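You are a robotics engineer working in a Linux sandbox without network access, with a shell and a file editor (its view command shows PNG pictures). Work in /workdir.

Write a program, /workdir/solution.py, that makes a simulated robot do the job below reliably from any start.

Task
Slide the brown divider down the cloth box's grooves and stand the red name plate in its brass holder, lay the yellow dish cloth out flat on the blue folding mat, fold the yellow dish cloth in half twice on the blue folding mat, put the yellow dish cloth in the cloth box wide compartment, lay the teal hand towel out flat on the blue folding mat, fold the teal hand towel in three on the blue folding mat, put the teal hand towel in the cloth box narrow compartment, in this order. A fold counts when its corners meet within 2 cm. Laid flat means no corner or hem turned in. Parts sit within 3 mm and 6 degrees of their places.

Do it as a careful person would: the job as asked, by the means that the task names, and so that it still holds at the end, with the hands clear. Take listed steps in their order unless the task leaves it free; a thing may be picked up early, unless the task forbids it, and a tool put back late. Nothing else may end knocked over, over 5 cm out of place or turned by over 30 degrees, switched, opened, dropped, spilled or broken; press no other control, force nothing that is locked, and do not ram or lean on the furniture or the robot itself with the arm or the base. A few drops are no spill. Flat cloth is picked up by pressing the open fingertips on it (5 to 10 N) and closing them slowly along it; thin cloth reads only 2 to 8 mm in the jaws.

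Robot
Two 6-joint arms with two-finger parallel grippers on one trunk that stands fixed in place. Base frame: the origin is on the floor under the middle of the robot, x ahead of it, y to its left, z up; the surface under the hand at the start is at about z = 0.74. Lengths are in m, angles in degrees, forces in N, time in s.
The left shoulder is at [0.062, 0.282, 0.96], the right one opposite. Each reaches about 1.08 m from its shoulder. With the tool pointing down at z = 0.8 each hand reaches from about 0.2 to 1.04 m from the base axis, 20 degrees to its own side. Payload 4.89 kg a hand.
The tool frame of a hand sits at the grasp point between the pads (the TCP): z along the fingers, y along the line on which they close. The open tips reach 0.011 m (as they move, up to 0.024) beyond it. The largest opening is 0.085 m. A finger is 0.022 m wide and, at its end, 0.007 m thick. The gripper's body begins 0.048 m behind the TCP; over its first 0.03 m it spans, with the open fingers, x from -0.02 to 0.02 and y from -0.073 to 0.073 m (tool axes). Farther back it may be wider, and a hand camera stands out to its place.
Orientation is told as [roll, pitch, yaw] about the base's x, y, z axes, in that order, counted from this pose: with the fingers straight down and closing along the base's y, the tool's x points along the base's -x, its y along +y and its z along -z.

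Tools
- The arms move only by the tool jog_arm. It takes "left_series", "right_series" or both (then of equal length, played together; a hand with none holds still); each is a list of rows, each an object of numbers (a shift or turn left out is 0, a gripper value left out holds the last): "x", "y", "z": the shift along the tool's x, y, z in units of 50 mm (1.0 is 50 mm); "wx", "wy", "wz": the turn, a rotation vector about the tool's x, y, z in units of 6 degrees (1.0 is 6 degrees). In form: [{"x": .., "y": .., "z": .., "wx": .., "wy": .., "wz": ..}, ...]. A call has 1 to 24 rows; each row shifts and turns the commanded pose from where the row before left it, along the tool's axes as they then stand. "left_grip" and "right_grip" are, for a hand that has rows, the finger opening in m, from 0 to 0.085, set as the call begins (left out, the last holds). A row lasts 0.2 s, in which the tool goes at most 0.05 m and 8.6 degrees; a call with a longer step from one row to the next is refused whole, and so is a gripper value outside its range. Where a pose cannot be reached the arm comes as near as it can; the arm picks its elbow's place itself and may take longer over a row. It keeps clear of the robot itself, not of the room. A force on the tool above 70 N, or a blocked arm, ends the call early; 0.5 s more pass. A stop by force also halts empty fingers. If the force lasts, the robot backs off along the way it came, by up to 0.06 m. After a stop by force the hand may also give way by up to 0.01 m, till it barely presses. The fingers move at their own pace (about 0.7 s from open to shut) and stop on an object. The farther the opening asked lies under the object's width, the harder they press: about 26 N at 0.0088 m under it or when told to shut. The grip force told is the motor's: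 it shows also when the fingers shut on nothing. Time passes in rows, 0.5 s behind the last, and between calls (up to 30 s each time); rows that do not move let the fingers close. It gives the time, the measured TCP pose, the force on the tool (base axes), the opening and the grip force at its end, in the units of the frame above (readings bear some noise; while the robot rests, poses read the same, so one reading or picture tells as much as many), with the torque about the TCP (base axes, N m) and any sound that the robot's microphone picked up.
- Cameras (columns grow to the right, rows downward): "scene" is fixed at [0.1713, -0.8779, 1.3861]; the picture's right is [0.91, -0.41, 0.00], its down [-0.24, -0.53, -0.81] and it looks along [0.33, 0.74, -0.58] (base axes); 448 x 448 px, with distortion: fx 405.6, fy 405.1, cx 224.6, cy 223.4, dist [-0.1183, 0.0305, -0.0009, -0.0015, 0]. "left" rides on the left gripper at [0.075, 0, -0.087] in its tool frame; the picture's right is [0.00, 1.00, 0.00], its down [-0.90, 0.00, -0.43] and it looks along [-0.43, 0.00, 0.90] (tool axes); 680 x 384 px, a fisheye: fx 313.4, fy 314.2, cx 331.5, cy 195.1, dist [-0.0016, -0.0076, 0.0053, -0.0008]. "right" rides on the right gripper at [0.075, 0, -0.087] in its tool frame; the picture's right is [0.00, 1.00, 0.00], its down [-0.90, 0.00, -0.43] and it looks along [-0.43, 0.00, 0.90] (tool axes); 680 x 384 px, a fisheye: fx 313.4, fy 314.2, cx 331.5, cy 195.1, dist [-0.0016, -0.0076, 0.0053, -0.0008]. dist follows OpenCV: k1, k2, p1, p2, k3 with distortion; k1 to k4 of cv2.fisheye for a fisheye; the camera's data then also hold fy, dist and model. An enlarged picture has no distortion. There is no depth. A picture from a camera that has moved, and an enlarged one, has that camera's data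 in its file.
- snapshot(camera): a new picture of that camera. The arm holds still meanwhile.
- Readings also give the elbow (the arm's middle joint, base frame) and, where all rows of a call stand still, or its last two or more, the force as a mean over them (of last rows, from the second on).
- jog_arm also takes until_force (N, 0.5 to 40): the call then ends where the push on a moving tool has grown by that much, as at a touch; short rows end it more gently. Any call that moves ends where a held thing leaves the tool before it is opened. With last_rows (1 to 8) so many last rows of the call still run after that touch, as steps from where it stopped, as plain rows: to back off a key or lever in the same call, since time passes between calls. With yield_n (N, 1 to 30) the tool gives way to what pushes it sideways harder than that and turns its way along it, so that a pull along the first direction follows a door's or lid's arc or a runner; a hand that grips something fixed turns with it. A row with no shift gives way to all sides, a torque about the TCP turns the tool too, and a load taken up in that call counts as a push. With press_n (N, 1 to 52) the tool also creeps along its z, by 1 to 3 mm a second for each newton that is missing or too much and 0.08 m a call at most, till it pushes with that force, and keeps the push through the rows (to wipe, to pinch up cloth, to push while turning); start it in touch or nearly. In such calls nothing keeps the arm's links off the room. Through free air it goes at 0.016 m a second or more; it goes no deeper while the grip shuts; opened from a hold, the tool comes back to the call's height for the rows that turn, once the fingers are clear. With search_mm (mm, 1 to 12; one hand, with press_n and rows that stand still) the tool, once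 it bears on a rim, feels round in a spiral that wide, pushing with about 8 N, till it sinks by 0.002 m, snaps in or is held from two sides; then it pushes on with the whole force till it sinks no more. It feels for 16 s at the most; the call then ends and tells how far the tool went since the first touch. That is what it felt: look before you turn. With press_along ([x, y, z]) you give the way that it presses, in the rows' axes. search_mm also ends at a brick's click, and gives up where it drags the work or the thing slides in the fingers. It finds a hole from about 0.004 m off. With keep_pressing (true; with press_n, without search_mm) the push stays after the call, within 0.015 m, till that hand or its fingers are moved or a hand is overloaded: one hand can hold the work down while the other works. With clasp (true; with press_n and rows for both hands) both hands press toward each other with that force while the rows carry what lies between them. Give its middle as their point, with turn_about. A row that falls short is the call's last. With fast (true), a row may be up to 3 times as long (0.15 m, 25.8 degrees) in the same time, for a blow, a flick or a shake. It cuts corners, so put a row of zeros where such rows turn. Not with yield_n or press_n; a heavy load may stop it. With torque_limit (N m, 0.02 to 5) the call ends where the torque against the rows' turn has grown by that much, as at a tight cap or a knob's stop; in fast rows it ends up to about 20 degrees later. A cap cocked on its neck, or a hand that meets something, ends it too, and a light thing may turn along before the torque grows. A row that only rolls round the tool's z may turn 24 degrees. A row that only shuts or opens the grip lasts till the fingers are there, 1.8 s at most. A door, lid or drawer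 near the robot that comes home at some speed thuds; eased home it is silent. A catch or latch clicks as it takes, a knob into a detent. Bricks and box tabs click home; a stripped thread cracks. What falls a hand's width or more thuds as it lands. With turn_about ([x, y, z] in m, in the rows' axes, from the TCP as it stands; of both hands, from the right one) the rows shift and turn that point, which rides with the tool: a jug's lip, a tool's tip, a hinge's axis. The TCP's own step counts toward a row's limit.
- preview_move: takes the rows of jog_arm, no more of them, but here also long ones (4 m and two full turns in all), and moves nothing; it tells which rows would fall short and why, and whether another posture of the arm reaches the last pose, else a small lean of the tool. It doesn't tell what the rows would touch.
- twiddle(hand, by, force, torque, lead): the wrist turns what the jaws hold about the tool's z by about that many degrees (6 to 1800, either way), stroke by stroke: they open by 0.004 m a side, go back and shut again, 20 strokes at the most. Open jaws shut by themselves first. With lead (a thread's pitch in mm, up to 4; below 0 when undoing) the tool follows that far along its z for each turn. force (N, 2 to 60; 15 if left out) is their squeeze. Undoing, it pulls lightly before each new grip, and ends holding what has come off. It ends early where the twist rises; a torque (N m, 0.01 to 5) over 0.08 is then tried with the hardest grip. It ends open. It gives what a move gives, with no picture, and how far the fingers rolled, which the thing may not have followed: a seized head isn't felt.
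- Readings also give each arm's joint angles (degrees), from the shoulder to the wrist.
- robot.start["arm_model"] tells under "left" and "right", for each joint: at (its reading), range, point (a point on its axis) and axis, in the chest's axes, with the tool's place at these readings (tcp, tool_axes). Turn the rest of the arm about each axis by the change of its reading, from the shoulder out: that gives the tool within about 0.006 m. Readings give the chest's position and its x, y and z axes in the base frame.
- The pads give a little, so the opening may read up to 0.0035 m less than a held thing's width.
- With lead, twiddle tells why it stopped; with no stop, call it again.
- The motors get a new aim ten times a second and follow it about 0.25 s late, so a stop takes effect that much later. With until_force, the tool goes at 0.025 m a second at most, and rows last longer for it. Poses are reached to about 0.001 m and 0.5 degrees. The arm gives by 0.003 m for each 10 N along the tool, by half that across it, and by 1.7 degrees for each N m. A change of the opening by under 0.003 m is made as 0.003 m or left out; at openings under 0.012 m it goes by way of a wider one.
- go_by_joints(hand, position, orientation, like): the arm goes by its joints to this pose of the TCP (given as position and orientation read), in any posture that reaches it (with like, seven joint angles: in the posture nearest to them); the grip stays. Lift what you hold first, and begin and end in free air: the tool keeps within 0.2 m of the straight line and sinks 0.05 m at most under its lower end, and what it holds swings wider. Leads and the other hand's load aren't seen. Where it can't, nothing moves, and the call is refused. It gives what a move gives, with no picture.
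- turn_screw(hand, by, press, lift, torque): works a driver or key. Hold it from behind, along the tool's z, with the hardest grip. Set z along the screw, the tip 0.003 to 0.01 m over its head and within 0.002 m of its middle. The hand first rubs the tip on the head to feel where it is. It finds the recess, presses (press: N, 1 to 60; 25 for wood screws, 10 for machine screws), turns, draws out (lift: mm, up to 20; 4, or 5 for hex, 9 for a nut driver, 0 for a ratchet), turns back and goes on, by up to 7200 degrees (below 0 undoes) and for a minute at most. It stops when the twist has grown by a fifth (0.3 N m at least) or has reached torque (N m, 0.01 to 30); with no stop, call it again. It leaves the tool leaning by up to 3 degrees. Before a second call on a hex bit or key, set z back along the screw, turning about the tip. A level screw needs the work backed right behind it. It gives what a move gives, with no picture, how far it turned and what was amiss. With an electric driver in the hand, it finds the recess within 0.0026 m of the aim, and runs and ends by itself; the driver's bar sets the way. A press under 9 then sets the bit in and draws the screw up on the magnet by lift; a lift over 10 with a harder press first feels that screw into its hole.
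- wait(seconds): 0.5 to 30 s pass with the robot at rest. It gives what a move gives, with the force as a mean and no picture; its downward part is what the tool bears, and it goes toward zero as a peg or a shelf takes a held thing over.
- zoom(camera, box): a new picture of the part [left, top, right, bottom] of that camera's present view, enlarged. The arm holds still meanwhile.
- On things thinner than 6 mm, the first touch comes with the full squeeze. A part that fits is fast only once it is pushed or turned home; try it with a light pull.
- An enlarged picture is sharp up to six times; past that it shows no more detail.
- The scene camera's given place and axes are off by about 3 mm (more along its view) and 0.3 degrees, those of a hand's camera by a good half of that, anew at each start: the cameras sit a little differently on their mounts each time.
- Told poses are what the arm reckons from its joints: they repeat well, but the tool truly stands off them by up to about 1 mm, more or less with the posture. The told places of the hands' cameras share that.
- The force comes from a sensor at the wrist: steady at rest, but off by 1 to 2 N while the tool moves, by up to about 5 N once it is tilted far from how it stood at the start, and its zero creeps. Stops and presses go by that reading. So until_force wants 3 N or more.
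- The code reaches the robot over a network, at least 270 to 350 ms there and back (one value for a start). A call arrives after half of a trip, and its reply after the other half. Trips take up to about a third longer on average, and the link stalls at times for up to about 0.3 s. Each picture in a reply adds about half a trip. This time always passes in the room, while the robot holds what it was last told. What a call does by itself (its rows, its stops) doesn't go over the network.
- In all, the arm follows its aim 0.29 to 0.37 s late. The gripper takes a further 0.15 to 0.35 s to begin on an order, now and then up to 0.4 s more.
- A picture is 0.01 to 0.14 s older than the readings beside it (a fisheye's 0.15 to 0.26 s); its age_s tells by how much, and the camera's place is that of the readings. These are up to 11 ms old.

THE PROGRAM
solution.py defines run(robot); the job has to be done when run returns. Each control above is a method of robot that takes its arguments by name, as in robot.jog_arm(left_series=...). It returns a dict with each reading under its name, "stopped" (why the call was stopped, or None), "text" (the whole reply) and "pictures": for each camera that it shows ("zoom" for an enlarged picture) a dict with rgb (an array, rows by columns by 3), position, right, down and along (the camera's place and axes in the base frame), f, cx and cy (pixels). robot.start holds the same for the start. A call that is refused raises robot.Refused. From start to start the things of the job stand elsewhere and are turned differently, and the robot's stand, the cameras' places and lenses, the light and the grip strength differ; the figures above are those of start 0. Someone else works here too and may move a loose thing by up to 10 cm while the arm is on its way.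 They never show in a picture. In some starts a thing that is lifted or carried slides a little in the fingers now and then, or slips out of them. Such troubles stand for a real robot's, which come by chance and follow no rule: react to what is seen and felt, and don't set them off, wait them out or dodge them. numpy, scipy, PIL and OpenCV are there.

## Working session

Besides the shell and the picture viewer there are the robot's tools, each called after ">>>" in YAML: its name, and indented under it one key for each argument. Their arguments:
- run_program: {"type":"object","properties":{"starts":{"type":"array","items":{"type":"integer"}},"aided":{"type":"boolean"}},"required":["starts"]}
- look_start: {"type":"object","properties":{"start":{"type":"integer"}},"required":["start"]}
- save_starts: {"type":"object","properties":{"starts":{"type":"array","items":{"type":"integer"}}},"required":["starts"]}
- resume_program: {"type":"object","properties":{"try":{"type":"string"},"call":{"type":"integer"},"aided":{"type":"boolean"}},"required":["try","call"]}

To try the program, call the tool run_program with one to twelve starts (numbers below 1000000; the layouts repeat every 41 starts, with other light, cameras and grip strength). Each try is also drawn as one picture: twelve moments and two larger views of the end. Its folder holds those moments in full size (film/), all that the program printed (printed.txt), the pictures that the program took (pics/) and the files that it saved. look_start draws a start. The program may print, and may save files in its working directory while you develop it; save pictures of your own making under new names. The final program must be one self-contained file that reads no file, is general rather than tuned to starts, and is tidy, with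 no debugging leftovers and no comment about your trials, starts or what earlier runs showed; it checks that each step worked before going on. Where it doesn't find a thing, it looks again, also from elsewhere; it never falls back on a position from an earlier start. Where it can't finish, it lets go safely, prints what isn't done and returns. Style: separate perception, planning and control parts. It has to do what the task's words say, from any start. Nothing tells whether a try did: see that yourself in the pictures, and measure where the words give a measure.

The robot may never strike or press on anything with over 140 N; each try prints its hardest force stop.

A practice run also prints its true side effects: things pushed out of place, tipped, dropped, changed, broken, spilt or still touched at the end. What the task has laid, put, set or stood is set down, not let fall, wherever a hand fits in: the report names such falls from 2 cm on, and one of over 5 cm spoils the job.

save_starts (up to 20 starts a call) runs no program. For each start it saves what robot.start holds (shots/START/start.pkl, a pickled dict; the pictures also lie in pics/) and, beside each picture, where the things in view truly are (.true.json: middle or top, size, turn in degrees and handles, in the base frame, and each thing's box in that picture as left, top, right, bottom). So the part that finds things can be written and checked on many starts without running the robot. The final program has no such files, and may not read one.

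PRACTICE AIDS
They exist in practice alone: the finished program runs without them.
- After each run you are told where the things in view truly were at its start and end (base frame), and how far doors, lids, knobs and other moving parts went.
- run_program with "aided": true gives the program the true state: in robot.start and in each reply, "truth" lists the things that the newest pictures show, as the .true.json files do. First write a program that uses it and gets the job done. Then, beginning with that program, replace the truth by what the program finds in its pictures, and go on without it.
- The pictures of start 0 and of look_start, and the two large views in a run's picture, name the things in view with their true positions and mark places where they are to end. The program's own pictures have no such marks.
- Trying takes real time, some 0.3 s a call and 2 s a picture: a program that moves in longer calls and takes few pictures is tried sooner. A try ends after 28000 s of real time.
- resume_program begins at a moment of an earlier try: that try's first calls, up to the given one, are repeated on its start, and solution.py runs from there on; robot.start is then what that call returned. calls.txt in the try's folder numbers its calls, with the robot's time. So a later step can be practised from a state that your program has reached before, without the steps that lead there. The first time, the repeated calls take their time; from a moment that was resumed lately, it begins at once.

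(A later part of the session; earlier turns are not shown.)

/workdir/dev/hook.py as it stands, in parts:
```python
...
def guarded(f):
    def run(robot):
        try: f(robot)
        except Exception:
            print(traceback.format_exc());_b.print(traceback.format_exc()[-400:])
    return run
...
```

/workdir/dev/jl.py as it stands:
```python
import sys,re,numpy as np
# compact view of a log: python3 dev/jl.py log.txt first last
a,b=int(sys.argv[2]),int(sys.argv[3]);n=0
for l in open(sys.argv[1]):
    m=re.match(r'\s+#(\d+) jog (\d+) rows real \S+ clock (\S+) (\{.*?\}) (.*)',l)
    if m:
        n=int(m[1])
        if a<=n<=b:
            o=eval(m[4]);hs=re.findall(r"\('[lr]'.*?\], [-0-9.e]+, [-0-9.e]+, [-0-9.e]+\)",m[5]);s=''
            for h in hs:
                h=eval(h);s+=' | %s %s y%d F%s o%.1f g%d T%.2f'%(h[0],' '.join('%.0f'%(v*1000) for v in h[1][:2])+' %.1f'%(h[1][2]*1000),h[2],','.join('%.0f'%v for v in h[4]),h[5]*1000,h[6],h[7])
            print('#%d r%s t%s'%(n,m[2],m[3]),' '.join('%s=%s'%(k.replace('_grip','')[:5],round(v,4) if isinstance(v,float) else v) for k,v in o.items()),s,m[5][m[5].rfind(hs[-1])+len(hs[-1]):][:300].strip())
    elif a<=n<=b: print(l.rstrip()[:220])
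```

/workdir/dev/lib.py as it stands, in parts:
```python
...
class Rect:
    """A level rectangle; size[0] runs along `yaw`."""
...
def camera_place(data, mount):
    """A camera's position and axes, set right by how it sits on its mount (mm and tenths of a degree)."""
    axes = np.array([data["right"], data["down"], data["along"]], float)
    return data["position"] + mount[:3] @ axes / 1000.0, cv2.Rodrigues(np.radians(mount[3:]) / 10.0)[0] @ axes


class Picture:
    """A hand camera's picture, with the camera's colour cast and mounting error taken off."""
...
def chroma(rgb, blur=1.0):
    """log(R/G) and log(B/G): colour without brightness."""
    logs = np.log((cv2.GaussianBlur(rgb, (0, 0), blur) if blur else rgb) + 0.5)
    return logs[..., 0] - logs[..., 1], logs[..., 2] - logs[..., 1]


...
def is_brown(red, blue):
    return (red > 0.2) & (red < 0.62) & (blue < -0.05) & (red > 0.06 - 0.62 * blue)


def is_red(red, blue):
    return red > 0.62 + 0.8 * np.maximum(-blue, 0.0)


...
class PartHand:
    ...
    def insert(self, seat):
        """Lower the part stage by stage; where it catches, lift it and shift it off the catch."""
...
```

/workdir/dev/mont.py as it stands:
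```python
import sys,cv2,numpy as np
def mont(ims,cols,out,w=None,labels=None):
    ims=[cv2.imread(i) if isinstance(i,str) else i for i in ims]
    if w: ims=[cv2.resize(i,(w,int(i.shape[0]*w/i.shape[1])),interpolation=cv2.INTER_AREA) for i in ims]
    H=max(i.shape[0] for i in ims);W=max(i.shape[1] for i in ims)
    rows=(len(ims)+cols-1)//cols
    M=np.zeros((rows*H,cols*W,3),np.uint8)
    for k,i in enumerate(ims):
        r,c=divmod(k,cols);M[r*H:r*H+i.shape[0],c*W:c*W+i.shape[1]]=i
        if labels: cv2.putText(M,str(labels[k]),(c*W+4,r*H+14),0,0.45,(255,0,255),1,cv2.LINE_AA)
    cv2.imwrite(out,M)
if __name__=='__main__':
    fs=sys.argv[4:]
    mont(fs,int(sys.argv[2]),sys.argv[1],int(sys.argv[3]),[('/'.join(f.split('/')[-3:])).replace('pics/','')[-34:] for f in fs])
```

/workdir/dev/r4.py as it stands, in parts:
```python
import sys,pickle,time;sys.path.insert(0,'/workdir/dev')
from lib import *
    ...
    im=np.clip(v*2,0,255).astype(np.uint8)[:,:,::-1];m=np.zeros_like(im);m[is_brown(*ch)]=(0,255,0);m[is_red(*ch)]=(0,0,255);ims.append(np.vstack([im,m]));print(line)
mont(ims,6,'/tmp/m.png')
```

>>> run_program:
  starts: [2,5,18,22]
  aided: true

```text
start 2: the program ran to its end; ended at 134 s after 80 calls; force stops 0; side effects: none; picture: runs/032_start2/film.png
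truly, at the start (base frame, m): brown divider middle [0.935, -0.202, 0.768], turned -84.0 degrees; red name plate middle [0.994, -0.196, 0.781], turned -84.0 degrees; yellow dish cloth middle [0.603, 0.25, 0.759], its own corners [[0.589, 0.253, 0.741], [0.593, 0.186, 0.741], [0.683, 0.245, 0.741], [0.572, 0.336, 0.741]], 21% lying open; blue folding mat top [0.67, -0.08, 0.742], turned -90.0 degrees; cloth box wide compartment top [0.738, -0.43, 0.746], turned -90.0 degrees; teal hand towel middle [0.812, 0.205, 0.752], its own corners [[0.891, 0.285, 0.773], [0.884, 0.178, 0.741], [0.848, 0.086, 0.743], [0.694, 0.232, 0.742]], 44% lying open; cloth box narrow compartment top [0.584, -0.43, 0.746], turned -90.0 degrees; cloth box middle [0.685, -0.43, 0.758], turned -90.0 degrees
truly, at the end (base frame, m): brown divider middle [0.644, -0.43, 0.768], turned -90.0 degrees; red name plate middle [0.841, -0.429, 0.781], turned -90.0 degrees; yellow dish cloth middle [0.603, 0.25, 0.759], its own corners [[0.589, 0.253, 0.741], [0.593, 0.186, 0.741], [0.683, 0.245, 0.741], [0.572, 0.336, 0.741]], 21% lying open; blue folding mat top [0.67, -0.08, 0.742], turned -90.0 degrees; cloth box wide compartment top [0.738, -0.43, 0.746], turned -90.0 degrees; teal hand towel middle [0.812, 0.205, 0.752], its own corners [[0.891, 0.285, 0.773], [0.884, 0.178, 0.741], [0.848, 0.086, 0.743], [0.694, 0.232, 0.742]], 44% lying open; cloth box narrow compartment top [0.584, -0.43, 0.746], turned -90.0 degrees; cloth box middle [0.685, -0.43, 0.758], turned -90.0 degrees
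truly, parts that move: number thirty-four staff locker door turns from 0 (shut) to 92 (open) degrees: 0 at the start, 0 to 0 on the way, 0 at the end

start 5: the program ran to its end; ended at 105 s after 64 calls; force stops 0; side effects: none; picture: runs/032_start5/film.png
truly, at the start (base frame, m): brown divider middle [0.912, -0.01, 0.768], turned -105.0 degrees; red name plate middle [0.97, -0.026, 0.781], turned -105.0 degrees; yellow dish cloth middle [0.588, 0.305, 0.759], its own corners [[0.575, 0.319, 0.741], [0.546, 0.243, 0.743], [0.653, 0.286, 0.741], [0.567, 0.398, 0.741]], 23% lying open; blue folding mat top [0.67, 0.02, 0.742], turned -90.0 degrees; cloth box wide compartment top [0.738, -0.33, 0.746], turned -90.0 degrees; teal hand towel middle [0.805, 0.332, 0.752], its own corners [[0.843, 0.42, 0.762], [0.876, 0.336, 0.741], [0.869, 0.218, 0.743], [0.71, 0.331, 0.742]], 40% lying open; cloth box narrow compartment top [0.584, -0.33, 0.746], turned -90.0 degrees; cloth box middle [0.685, -0.33, 0.758], turned -90.0 degrees; slotted rest middle [0.941, -0.018, 0.749], turned -105.0 degrees
truly, at the end (base frame, m): brown divider middle [0.645, -0.329, 0.768], turned -90.0 degrees; red name plate middle [0.97, -0.026, 0.781], turned -105.0 degrees; yellow dish cloth middle [0.588, 0.305, 0.759], its own corners [[0.575, 0.319, 0.741], [0.546, 0.243, 0.743], [0.653, 0.286, 0.741], [0.567, 0.398, 0.741]], 23% lying open; blue folding mat top [0.67, 0.02, 0.742], turned -90.0 degrees; cloth box wide compartment top [0.738, -0.33, 0.746], turned -90.0 degrees; teal hand towel middle [0.805, 0.332, 0.752], its own corners [[0.843, 0.42, 0.762], [0.876, 0.336, 0.741], [0.869, 0.218, 0.743], [0.71, 0.331, 0.742]], 40% lying open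; cloth box narrow compartment top [0.584, -0.33, 0.746], turned -90.0 degrees
truly, parts that move: number thirty-four staff locker door turns from 0 (shut) to 92 (open) degrees: 0 at the start, 0 to 0 on the way, 0 at the end
~~~~~~~~~~^^
  File "solution.py", line 1633, in fit
    place = bench.find_part(part, likely)
  File "solution.py", line 1619, in find_part
    return self.search(part.name, likely, measure)
           ~~~~~~~~~~~^^^^^^^^^^^^^^^^^^^^^^^^^^^^
  File "solution.py", line 1574, in search
    raise StepFailed(f"the {name} is not to be seen")
<run_path>.StepFailed: the red name plate is not to be seen

start 18: the program ran to its end; ended at 248 s after 138 calls; force stops 0; side effects: none; picture: runs/032_start18/film.png
truly, at the start (base frame, m): brown divider middle [0.846, -0.174, 0.768], turned -94.0 degrees; red name plate middle [0.906, -0.178, 0.781], turned -94.0 degrees; yellow dish cloth middle [0.569, 0.204, 0.758], its own corners [[0.551, 0.215, 0.741], [0.54, 0.143, 0.741], [0.623, 0.192, 0.741], [0.545, 0.296, 0.741]], 23% lying open; blue folding mat top [0.62, -0.08, 0.742], turned -90.0 degrees; cloth box wide compartment top [0.687, -0.43, 0.746], turned -90.0 degrees; teal hand towel middle [0.805, 0.199, 0.751], its own corners [[0.78, 0.335, 0.741], [0.88, 0.223, 0.741], [0.889, 0.097, 0.746], [0.702, 0.154, 0.742]], 47% lying open; cloth box narrow compartment top [0.533, -0.43, 0.746], turned -90.0 degrees; cloth box middle [0.635, -0.43, 0.758], turned -90.0 degrees; slotted rest middle [0.876, -0.176, 0.749], turned -94.0 degrees
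truly, at the end (base frame, m): brown divider middle [0.594, -0.429, 0.768], turned -90.0 degrees; red name plate middle [0.857, -0.377, 0.743], turned -91.0 degrees; yellow dish cloth middle [0.569, 0.204, 0.758], its own corners [[0.551, 0.215, 0.741], [0.54, 0.143, 0.741], [0.623, 0.192, 0.741], [0.545, 0.296, 0.741]], 23% lying open; blue folding mat top [0.62, -0.08, 0.742], turned -90.0 degrees; cloth box wide compartment top [0.688, -0.43, 0.746], turned -90.0 degrees; teal hand towel middle [0.805, 0.199, 0.751], its own corners [[0.78, 0.335, 0.741], [0.88, 0.223, 0.741], [0.889, 0.097, 0.746], [0.702, 0.154, 0.742]], 47% lying open; cloth box narrow compartment top [0.534, -0.43, 0.746], turned -90.0 degrees; slotted rest middle [0.88, -0.176, 0.749], turned -94.0 degrees; cloth box middle [0.635, -0.43, 0.758], turned -90.0 degrees
truly, parts that move: number thirty-four staff locker door turns from 0 (shut) to 92 (open) degrees: 0 at the start, 0 to 0 on the way, 0 at the end
~~~~~~~~~~^^
  File "solution.py", line 1633, in fit
    place = bench.find_part(part, likely)
  File "solution.py", line 1619, in find_part
    return self.search(part.name, likely, measure)
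           ~~~~~~~~~~~^^^^^^^^^^^^^^^^^^^^^^^^^^^^
  File "solution.py", line 1574, in search
    raise StepFailed(f"the {name} is not to be seen")
<run_path>.StepFailed: the red name plate is not to be seen

start 22: the program ran to its end; ended at 131 s after 76 calls; force stops 0; side effects: none; picture: runs/032_start22/film.png
truly, at the start (base frame, m): brown divider middle [0.738, -0.037, 0.768], turned -93.0 degrees; red name plate middle [0.798, -0.039, 0.781], turned -93.0 degrees; yellow dish cloth middle [0.486, 0.346, 0.758], its own corners [[0.46, 0.336, 0.741], [0.485, 0.278, 0.744], [0.562, 0.336, 0.741], [0.442, 0.438, 0.745]], 27% lying open; blue folding mat top [0.52, -0.03, 0.742], turned -90.0 degrees; cloth box wide compartment top [0.587, -0.38, 0.746], turned -90.0 degrees; teal hand towel middle [0.693, 0.253, 0.752], its own corners [[0.65, 0.385, 0.741], [0.769, 0.288, 0.741], [0.795, 0.16, 0.747], [0.593, 0.2, 0.741]], 48% lying open; cloth box narrow compartment top [0.433, -0.38, 0.746], turned -90.0 degrees; cloth box middle [0.535, -0.38, 0.758], turned -90.0 degrees
truly, at the end (base frame, m): brown divider middle [0.494, -0.38, 0.768], turned -90.0 degrees; red name plate middle [0.798, -0.039, 0.781], turned -93.0 degrees; yellow dish cloth middle [0.486, 0.346, 0.758], its own corners [[0.46, 0.336, 0.741], [0.485, 0.278, 0.744], [0.562, 0.336, 0.741], [0.442, 0.438, 0.745]], 27% lying open; blue folding mat top [0.52, -0.03, 0.742], turned -90.0 degrees; cloth box wide compartment top [0.588, -0.38, 0.746], turned -90.0 degrees; teal hand towel middle [0.693, 0.253, 0.752], its own corners [[0.65, 0.385, 0.741], [0.769, 0.288, 0.741], [0.795, 0.16, 0.747], [0.593, 0.2, 0.741]], 48% lying open; cloth box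 narrow compartment top [0.434, -0.38, 0.746], turned -90.0 degrees; slotted rest middle [0.768, -0.038, 0.749], turned -93.0 degrees
truly, parts that move: number thirty-four staff locker door turns from 0 (shut) to 92 (open) degrees: 0 at the start, 0 to 0 on the way, 0 at the end
~~~~~~~~~~^^
  File "solution.py", line 1633, in fit
    place = bench.find_part(part, likely)
  File "solution.py", line 1619, in find_part
    return self.search(part.name, likely, measure)
           ~~~~~~~~~~~^^^^^^^^^^^^^^^^^^^^^^^^^^^^
  File "solution.py", line 1574, in search
    raise StepFailed(f"the {name} is not to be seen")
<run_path>.StepFailed: the red name plate is not to be seen
```

```bash
cd /workdir; sed -i 's/_b.print(traceback.format_exc()\[-400:\])/_b.print(traceback.format_exc()[-90:])/' dev/hook.py; python3 dev/jl.py runs/032_start18/log.txt 18 95 | grep -v "| l " | grep -v "spot_box\|measure_box" | cut -c1-150 | sed 's/array//'; for s in 5 22; do grep -A99 DONE runs/032_start$s/log.txt | grep "SEE.*part" | cut -c1-80 | uniq -c; done
```

```text
SEE measure_part brown divider (([ 0.8493, -0.1737]), np.float64(-3.62))
SEE part_stayed brown divider True
#22 r10 t38.4 until=5.0  | r 850 -173 768.9 y-93 F0,0,-0 o25.6 g0 T-0.02 
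#23 r1 t40.2 right=0.0  | r 850 -174 768.9 y-93 F-0,-0,0 o6.1 g39 T0.03 
#24 r4 t42.0   | r 848 -174 845.5 y-93 F1,-1,-1 o6.1 g40 T0.09 
#25 r9 t45.6   | r 598 -429 844.8 y-90 F1,0,-0 o6.1 g40 T-0.06 
SEE box_stayed  True
INSERT Rect(centre=([ 0.59642628, -0.42951686]), size=array([0.006, 0.282]), yaw=np.float64(-0.07874655691794602))
#28 r2 t48.9   | r 596 -430 820.2 y-89 F0,0,-0 o6.1 g39 T-0.05 
#29 r7 t51.3 until=4.0  | r 596 -430 796.0 y-90 F-0,0,0 o6.1 g39 T0.09 
#30 r2 t52.7   | r 596 -431 819.4 y-90 F-0,0,-1 o6.1 g40 T0.00 
#31 r6 t55.0 until=4.0  | r 597 -431 798.2 y-89 F1,-0,0 o6.1 g40 T0.02 TOUCH row 6 (right hand): t
#32 r3 t56.4 until=4.0  | r 596 -431 797.1 y-89 F0,2,0 o6.1 g39 T-0.23 TOUCH row 2 (right hand): t
#33 r2 t57.7   | r 598 -430 820.3 y-90 F0,-0,-1 o6.1 g40 T0.07 
#34 r7 t60.1 until=4.0  | r 596 -429 795.8 y-90 F-1,0,-0 o6.1 g40 T0.02 
#35 r2 t61.5 until=4.0  | r 595 -429 794.5 y-90 F-0,0,0 o6.1 g40 T0.04 TOUCH row 2 (right hand): t
#36 r2 t62.9   | r 600 -430 819.9 y-90 F1,-0,-1 o6.1 g40 T0.03 
#37 r6 t65.2 until=4.0  | r 599 -430 800.2 y-89 F0,0,-1 o6.1 g40 T-0.01 TOUCH row 6 (right hand): t
#38 r2 t66.6   | r 593 -429 820.0 y-90 F1,-0,-0 o6.1 g40 T0.04 
#39 r6 t68.8 until=4.0  | r 594 -430 796.1 y-89 F0,0,-1 o6.1 g40 T-0.01 
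#40 r2 t70.2 until=4.0  | r 594 -429 789.3 y-90 F3,-0,0 o6.1 g40 T0.25 
#41 r2 t71.6   | r 599 -432 819.2 y-89 F1,-0,-1 o6.1 g40 T0.04 
#42 r6 t74.0 until=4.0  | r 600 -431 798.7 y-90 F1,-1,1 o6.1 g40 T0.25 TOUCH row 6 (right hand): t
#43 r2 t75.4   | r 594 -433 820.3 y-89 F1,-0,-1 o6.1 g40 T0.01 
#44 r7 t77.9 until=4.0  | r 593 -432 799.3 y-89 F0,-0,-1 o6.1 g40 T0.03 TOUCH row 7 (right hand): t
#45 r2 t79.2   | r 602 -432 820.1 y-90 F-0,-0,-1 o6.1 g40 T0.05 
#46 r7 t81.8 until=4.0  | r 602 -433 799.5 y-89 F0,0,-1 o6.1 g40 T-0.06 TOUCH row 7 (right hand): t
#47 r2 t83.1   | r 590 -431 820.1 y-90 F0,0,-0 o6.1 g40 T-0.03 
#48 r7 t85.8 until=4.0  | r 591 -431 797.9 y-90 F0,0,-0 o6.1 g40 T0.00 TOUCH row 7 (right hand): t
#49 r3 t87.1 until=4.0  | r 591 -431 797.7 y-90 F2,0,-1 o6.1 g40 T-0.03 TOUCH row 2 (right hand): t
INSERTED False
#54 r20 t98.5   | r 595 -430 845.3 y-89 F0,-0,-0 o6.1 g40 T0.04 
SEE box_stayed  True
INSERT Rect(centre=([ 0.59592454, -0.43018403]), size=array([0.006, 0.282]), yaw=np.float64(-0.08755633200513367))
#57 r2 t101.0   | r 596 -430 819.4 y-90 F1,0,-0 o6.1 g40 T-0.05 
#58 r6 t103.2 until=4.0  | r 595 -430 796.7 y-90 F0,0,-1 o6.1 g40 T0.03 
#59 r2 t104.6 until=4.0  | r 595 -430 794.0 y-90 F1,-0,-1 o6.1 g39 T0.03 TOUCH row 2 (right hand): t
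#60 r2 t106.1   | r 597 -430 820.4 y-89 F0,-0,-1 o6.1 g40 T0.02 
#61 r7 t108.5 until=4.0  | r 596 -430 796.1 y-90 F1,-0,-0 o6.1 g39 T0.10 
#62 r2 t109.9 until=4.0  | r 596 -430 794.6 y-90 F0,-0,-1 o6.1 g39 T0.06 TOUCH row 2 (right hand): t
#63 r1 t111.0   | r 596 -431 820.6 y-90 F1,-0,-1 o6.1 g40 T0.02 
#64 r7 t113.4 until=4.0  | r 595 -430 795.9 y-89 F0,-1,-1 o6.1 g40 T0.09 
#65 r2 t114.8 until=4.0  | r 596 -430 794.8 y-90 F1,0,-1 o6.1 g40 T-0.02 TOUCH row 2 (right hand): t
#66 r2 t116.1   | r 599 -430 820.4 y-89 F1,0,-0 o6.1 g39 T-0.03 
#67 r7 t118.7 until=4.0  | r 598 -430 798.7 y-90 F1,0,1 o6.1 g40 T-0.27 TOUCH row 7 (right hand): t
#68 r2 t120.1   | r 593 -429 819.6 y-90 F0,-0,-1 o6.1 g40 T0.03 
#69 r6 t122.2 until=4.0  | r 593 -429 796.6 y-89 F0,0,0 o6.1 g40 T-0.07 
#70 r2 t123.6 until=4.0  | r 594 -429 791.1 y-89 F3,-0,2 o0.0 g33 T0.02 
#71 r3 t125.0 until=4.0  | r 593 -429 790.7 y-90 F0,-0,0 o0.0 g34 T-0.04 stopped in row 1 (right hand): the held thing left the tool; the commanded po
#72 r2 t126.3   | r 599 -429 819.9 y-90 F1,0,-0 o0.0 g33 T-0.04 
INSERTED False
#73 r1 t128.1 right=0.026  | r 599 -429 819.9 y-89 F0,0,0 o26.0 g0 T-0.06 
#74 r3 t129.7   | r 599 -429 855.7 y-89 F0,1,-1 o26.0 g0 T-0.09 
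SEE spot_part brown divider None
SEE spot_part brown divider None
SEE spot_part brown divider None
SEE spot_part brown divider None
SEE spot_part brown divider (([ 0.5985, -0.429 ]), np.float64(0.5))
SEE measure_part brown divider (([ 0.5966, -0.4291]), np.float64(-0.09))
#92 r7 t163.2 until=8.0  | r 596 -514 790.8 y0 F1,1,1 o0.0 g33 T-0.10 TOUCH row 7 (right hand): t
#94 r6 t167.6 until=8.0  | r 597 -345 791.0 y0 F-0,1,2 o0.0 g33 T-0.08 TOUCH row 6 (right hand): t
DONE brown divider
      7 SEE spot_part red name plate None
      7 SEE spot_part red name plate None
```

```bash
cd /workdir && f(){ python3 dev/jl.py runs/032_start$1/log.txt $2 $3 | grep -v "| l " | grep -v "spot_\|measure_box\|stayed" | sed 's/array//; s/Rect(centre=//; s/, size.*//; s/(right hand).*//; s/ t[0-9.]* / /; s/until=/u/' | cut -c1-110; }; f 18 100 125; echo; f 2 22 36;  f 2 52 70; echo; f 5 22 36; echo; f 22 22 50
```

```text
SEE measure_part red name plate (([ 0.9215, -0.1782]), np.float64(-3.82))
#105 r12 u5.0  | r 921 -179 786.4 y-3 F0,-0,1 o80.4 g0 T0.03 
#106 r1 right=0.045  | r 921 -179 786.7 y-3 F0,0,1 o60.1 g41 T0.00 
#107 r4   | r 922 -178 859.8 y-3 F0,0,-0 o60.1 g41 T-0.02 
#108 r9   | r 792 -430 862.1 y0 F0,0,-0 o45.6 g0 T-0.04 stopped in row 9 
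#109 r1 right=0.08  | r 792 -430 862.2 y0 F0,1,-0 o80.4 g0 T-0.10 
#110 r3   | r 792 -430 906.7 y0 F1,-0,-1 o80.4 g0 T0.02 
SEE measure_part red name plate None
SEE measure_part red name plate None

#22 r9 u5.0  | r 935 -201 769.8 y-83 F0,0,0 o25.6 g0 T0.00 
#23 r1 right=0.0  | r 935 -201 769.9 y-83 F0,-0,0 o5.9 g32 T0.02 
#24 r4   | r 935 -201 844.7 y-83 F0,0,-1 o5.9 g32 T0.00 
#25 r10   | r 643 -427 844.0 y-90 F0,0,-1 o5.9 g32 T-0.05 
INSERT ([ 0.64373919, -0.42861668])
#28 r2   | r 644 -429 820.5 y-90 F0,0,-0 o5.9 g32 T-0.01 
#29 r7 u4.0  | r 643 -429 796.0 y-90 F1,-0,0 o5.9 g32 T-0.03 
#30 r2 u4.0  | r 644 -428 788.6 y-90 F0,-0,-0 o5.9 g32 T0.04 
#31 r2 u4.0  | r 644 -428 782.4 y-89 F0,-0,-0 o5.9 g33 T0.01 
#32 r5 u8.0  | r 644 -429 770.3 y-89 F-0,1,1 o5.9 g32 T-0.31 TOUCH row 5 
INSERTED True
#33 r1 right=0.026  | r 644 -429 770.3 y-89 F0,0,0 o25.9 g0 T-0.03 
#34 r3   | r 644 -429 805.6 y-89 F0,0,-0 o25.9 g0 T-0.03 
SEE measure_part red name plate (([ 0.9946, -0.1944]), np.float64(6.05))
#57 r12 u5.0  | r 995 -194 785.6 y5 F0,0,1 o79.9 g0 T-0.01 
#58 r1 right=0.045  | r 995 -195 785.9 y5 F0,1,3 o59.9 g33 T0.01 
#59 r4   | r 995 -194 859.6 y6 F1,0,-0 o59.9 g33 T-0.01 
#60 r8   | r 840 -429 860.6 y0 F1,1,0 o59.9 g34 T-0.07 
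INSERT ([ 0.84119074, -0.4288117 ])
#63 r2   | r 842 -428 835.6 y0 F1,0,0 o59.9 g33 T-0.03 
#64 r6 u4.0  | r 841 -430 812.6 y0 F1,0,-0 o59.9 g33 T0.02 
#65 r2 u4.0  | r 841 -429 804.5 y0 F-0,-1,-0 o59.9 g33 T-0.04 
#66 r2 u4.0  | r 842 -429 799.7 y0 F0,-2,2 o59.9 g33 T-0.12 
#67 r5 u8.0  | r 842 -429 786.2 y0 F1,-3,2 o59.9 g33 T-0.09 TOUCH row 5 
INSERTED True
#68 r1 right=0.08  | r 841 -428 786.3 y0 F0,0,0 o79.9 g0 T0.01 
#69 r3   | r 841 -428 830.6 y0 F1,-0,-0 o79.9 g0 T0.02 

#22 r10 u5.0  | r 913 -9 769.3 y75 F0,-1,-0 o25.9 g0 T0.11 
#23 r1 right=0.0  | r 913 -9 769.2 y75 F0,-0,-0 o6.0 g28 T0.08 
#24 r4   | r 912 -9 844.8 y75 F0,-0,-0 o6.0 g28 T0.05 
#25 r11   | r 646 -330 844.6 y90 F0,-0,-0 o6.0 g28 T0.03 
INSERT ([ 0.64434971, -0.32835003])
#28 r2   | r 645 -328 819.7 y89 F-0,-0,-0 o6.0 g29 T0.06 
#29 r6 u4.0  | r 644 -328 795.8 y90 F0,-1,0 o6.0 g28 T0.02 
#30 r2 u4.0  | r 645 -329 790.0 y90 F-0,-0,0 o6.0 g29 T0.03 
#31 r2 u4.0  | r 644 -328 781.2 y90 F0,-1,1 o6.0 g28 T0.03 
#32 r4 u8.0  | r 645 -328 769.1 y90 F-0,-1,1 o6.0 g28 T0.10 TOUCH row 4 
INSERTED True
#33 r1 right=0.026  | r 645 -328 769.1 y90 F-0,-0,1 o25.9 g0 T-0.03 
#34 r3   | r 645 -328 805.0 y90 F0,-0,0 o25.9 g0 T0.00 

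SEE measure_part brown divider (([ 0.7379, -0.0347]), np.float64(-2.66))
#34 r10 u5.0  | r 738 -34 770.0 y-92 F-0,0,0 o26.0 g0 T-0.03 
#35 r1 right=0.0  | r 738 -34 769.9 y-92 F0,0,0 o6.0 g36 T-0.07 
#36 r4   | r 738 -35 844.6 y-92 F0,0,-1 o6.0 g37 T-0.03 
#37 r11   | r 494 -379 845.2 y-89 F-0,0,-0 o6.0 g37 T-0.03 
INSERT ([ 0.49343029, -0.37852296])
#40 r2   | r 494 -378 820.0 y-90 F-0,0,-0 o6.0 g37 T-0.01 
#41 r6 u4.0  | r 493 -379 796.3 y-89 F0,0,-0 o6.0 g37 T0.03 
#42 r2 u4.0  | r 493 -379 789.6 y-89 F0,0,0 o6.0 g37 T-0.01 
#43 r2 u4.0  | r 494 -379 781.4 y-90 F-0,0,-1 o6.0 g37 T-0.01 
#44 r4 u8.0  | r 494 -378 770.0 y-90 F1,0,0 o6.0 g37 T-0.08 TOUCH row 4 
INSERTED True
#45 r1 right=0.026  | r 494 -378 770.0 y-90 F0,0,-0 o26.0 g0 T-0.01 
#46 r3   | r 493 -378 805.7 y-90 F0,0,-0 o26.0 g0 T-0.03 
```

```bash
cd /workdir && cat > dev/miss.py <<'E'
import sys,pickle,glob;sys.path.insert(0,'/workdir/dev')
from lib import *
from mont import mont
def load(f):
    n,d,t,rs=pickle.load(open(f,'rb'));h='right' if d['position'][1]<0.0 else 'left'
    return n,Picture(d,*t[h]),[Rect(*r) for r in rs]
if __name__=='__main__':
    ims=[]
    for f in sys.argv[1:]:
        n,p,rs=load(f);v=p.rgb;ch=chroma(v,0.7);im=np.clip(v*1.4,0,255).astype(np.uint8)[:,:,::-1].copy()
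        im[is_brown(*ch)]=(0,255,0);im[is_red(*ch)]=(255,0,255);im=cv2.resize(im,(470,int(470*im.shape[0]/680)),interpolation=cv2.INTER_AREA)[:265]
        cv2.putText(im,f.split('start')[1]+n,(3,12),0,0.45,(0,255,255),1);ims.append(im)
    mont(ims,4,'/tmp/m.png')
E
python3 dev/miss.py $(ls runs/032_start5/miss* | tail -7 | sed -n '1p;7p') $(ls runs/032_start22/miss* | tail -7 | sed -n '1p;7p')
```

```text
(no output)
```

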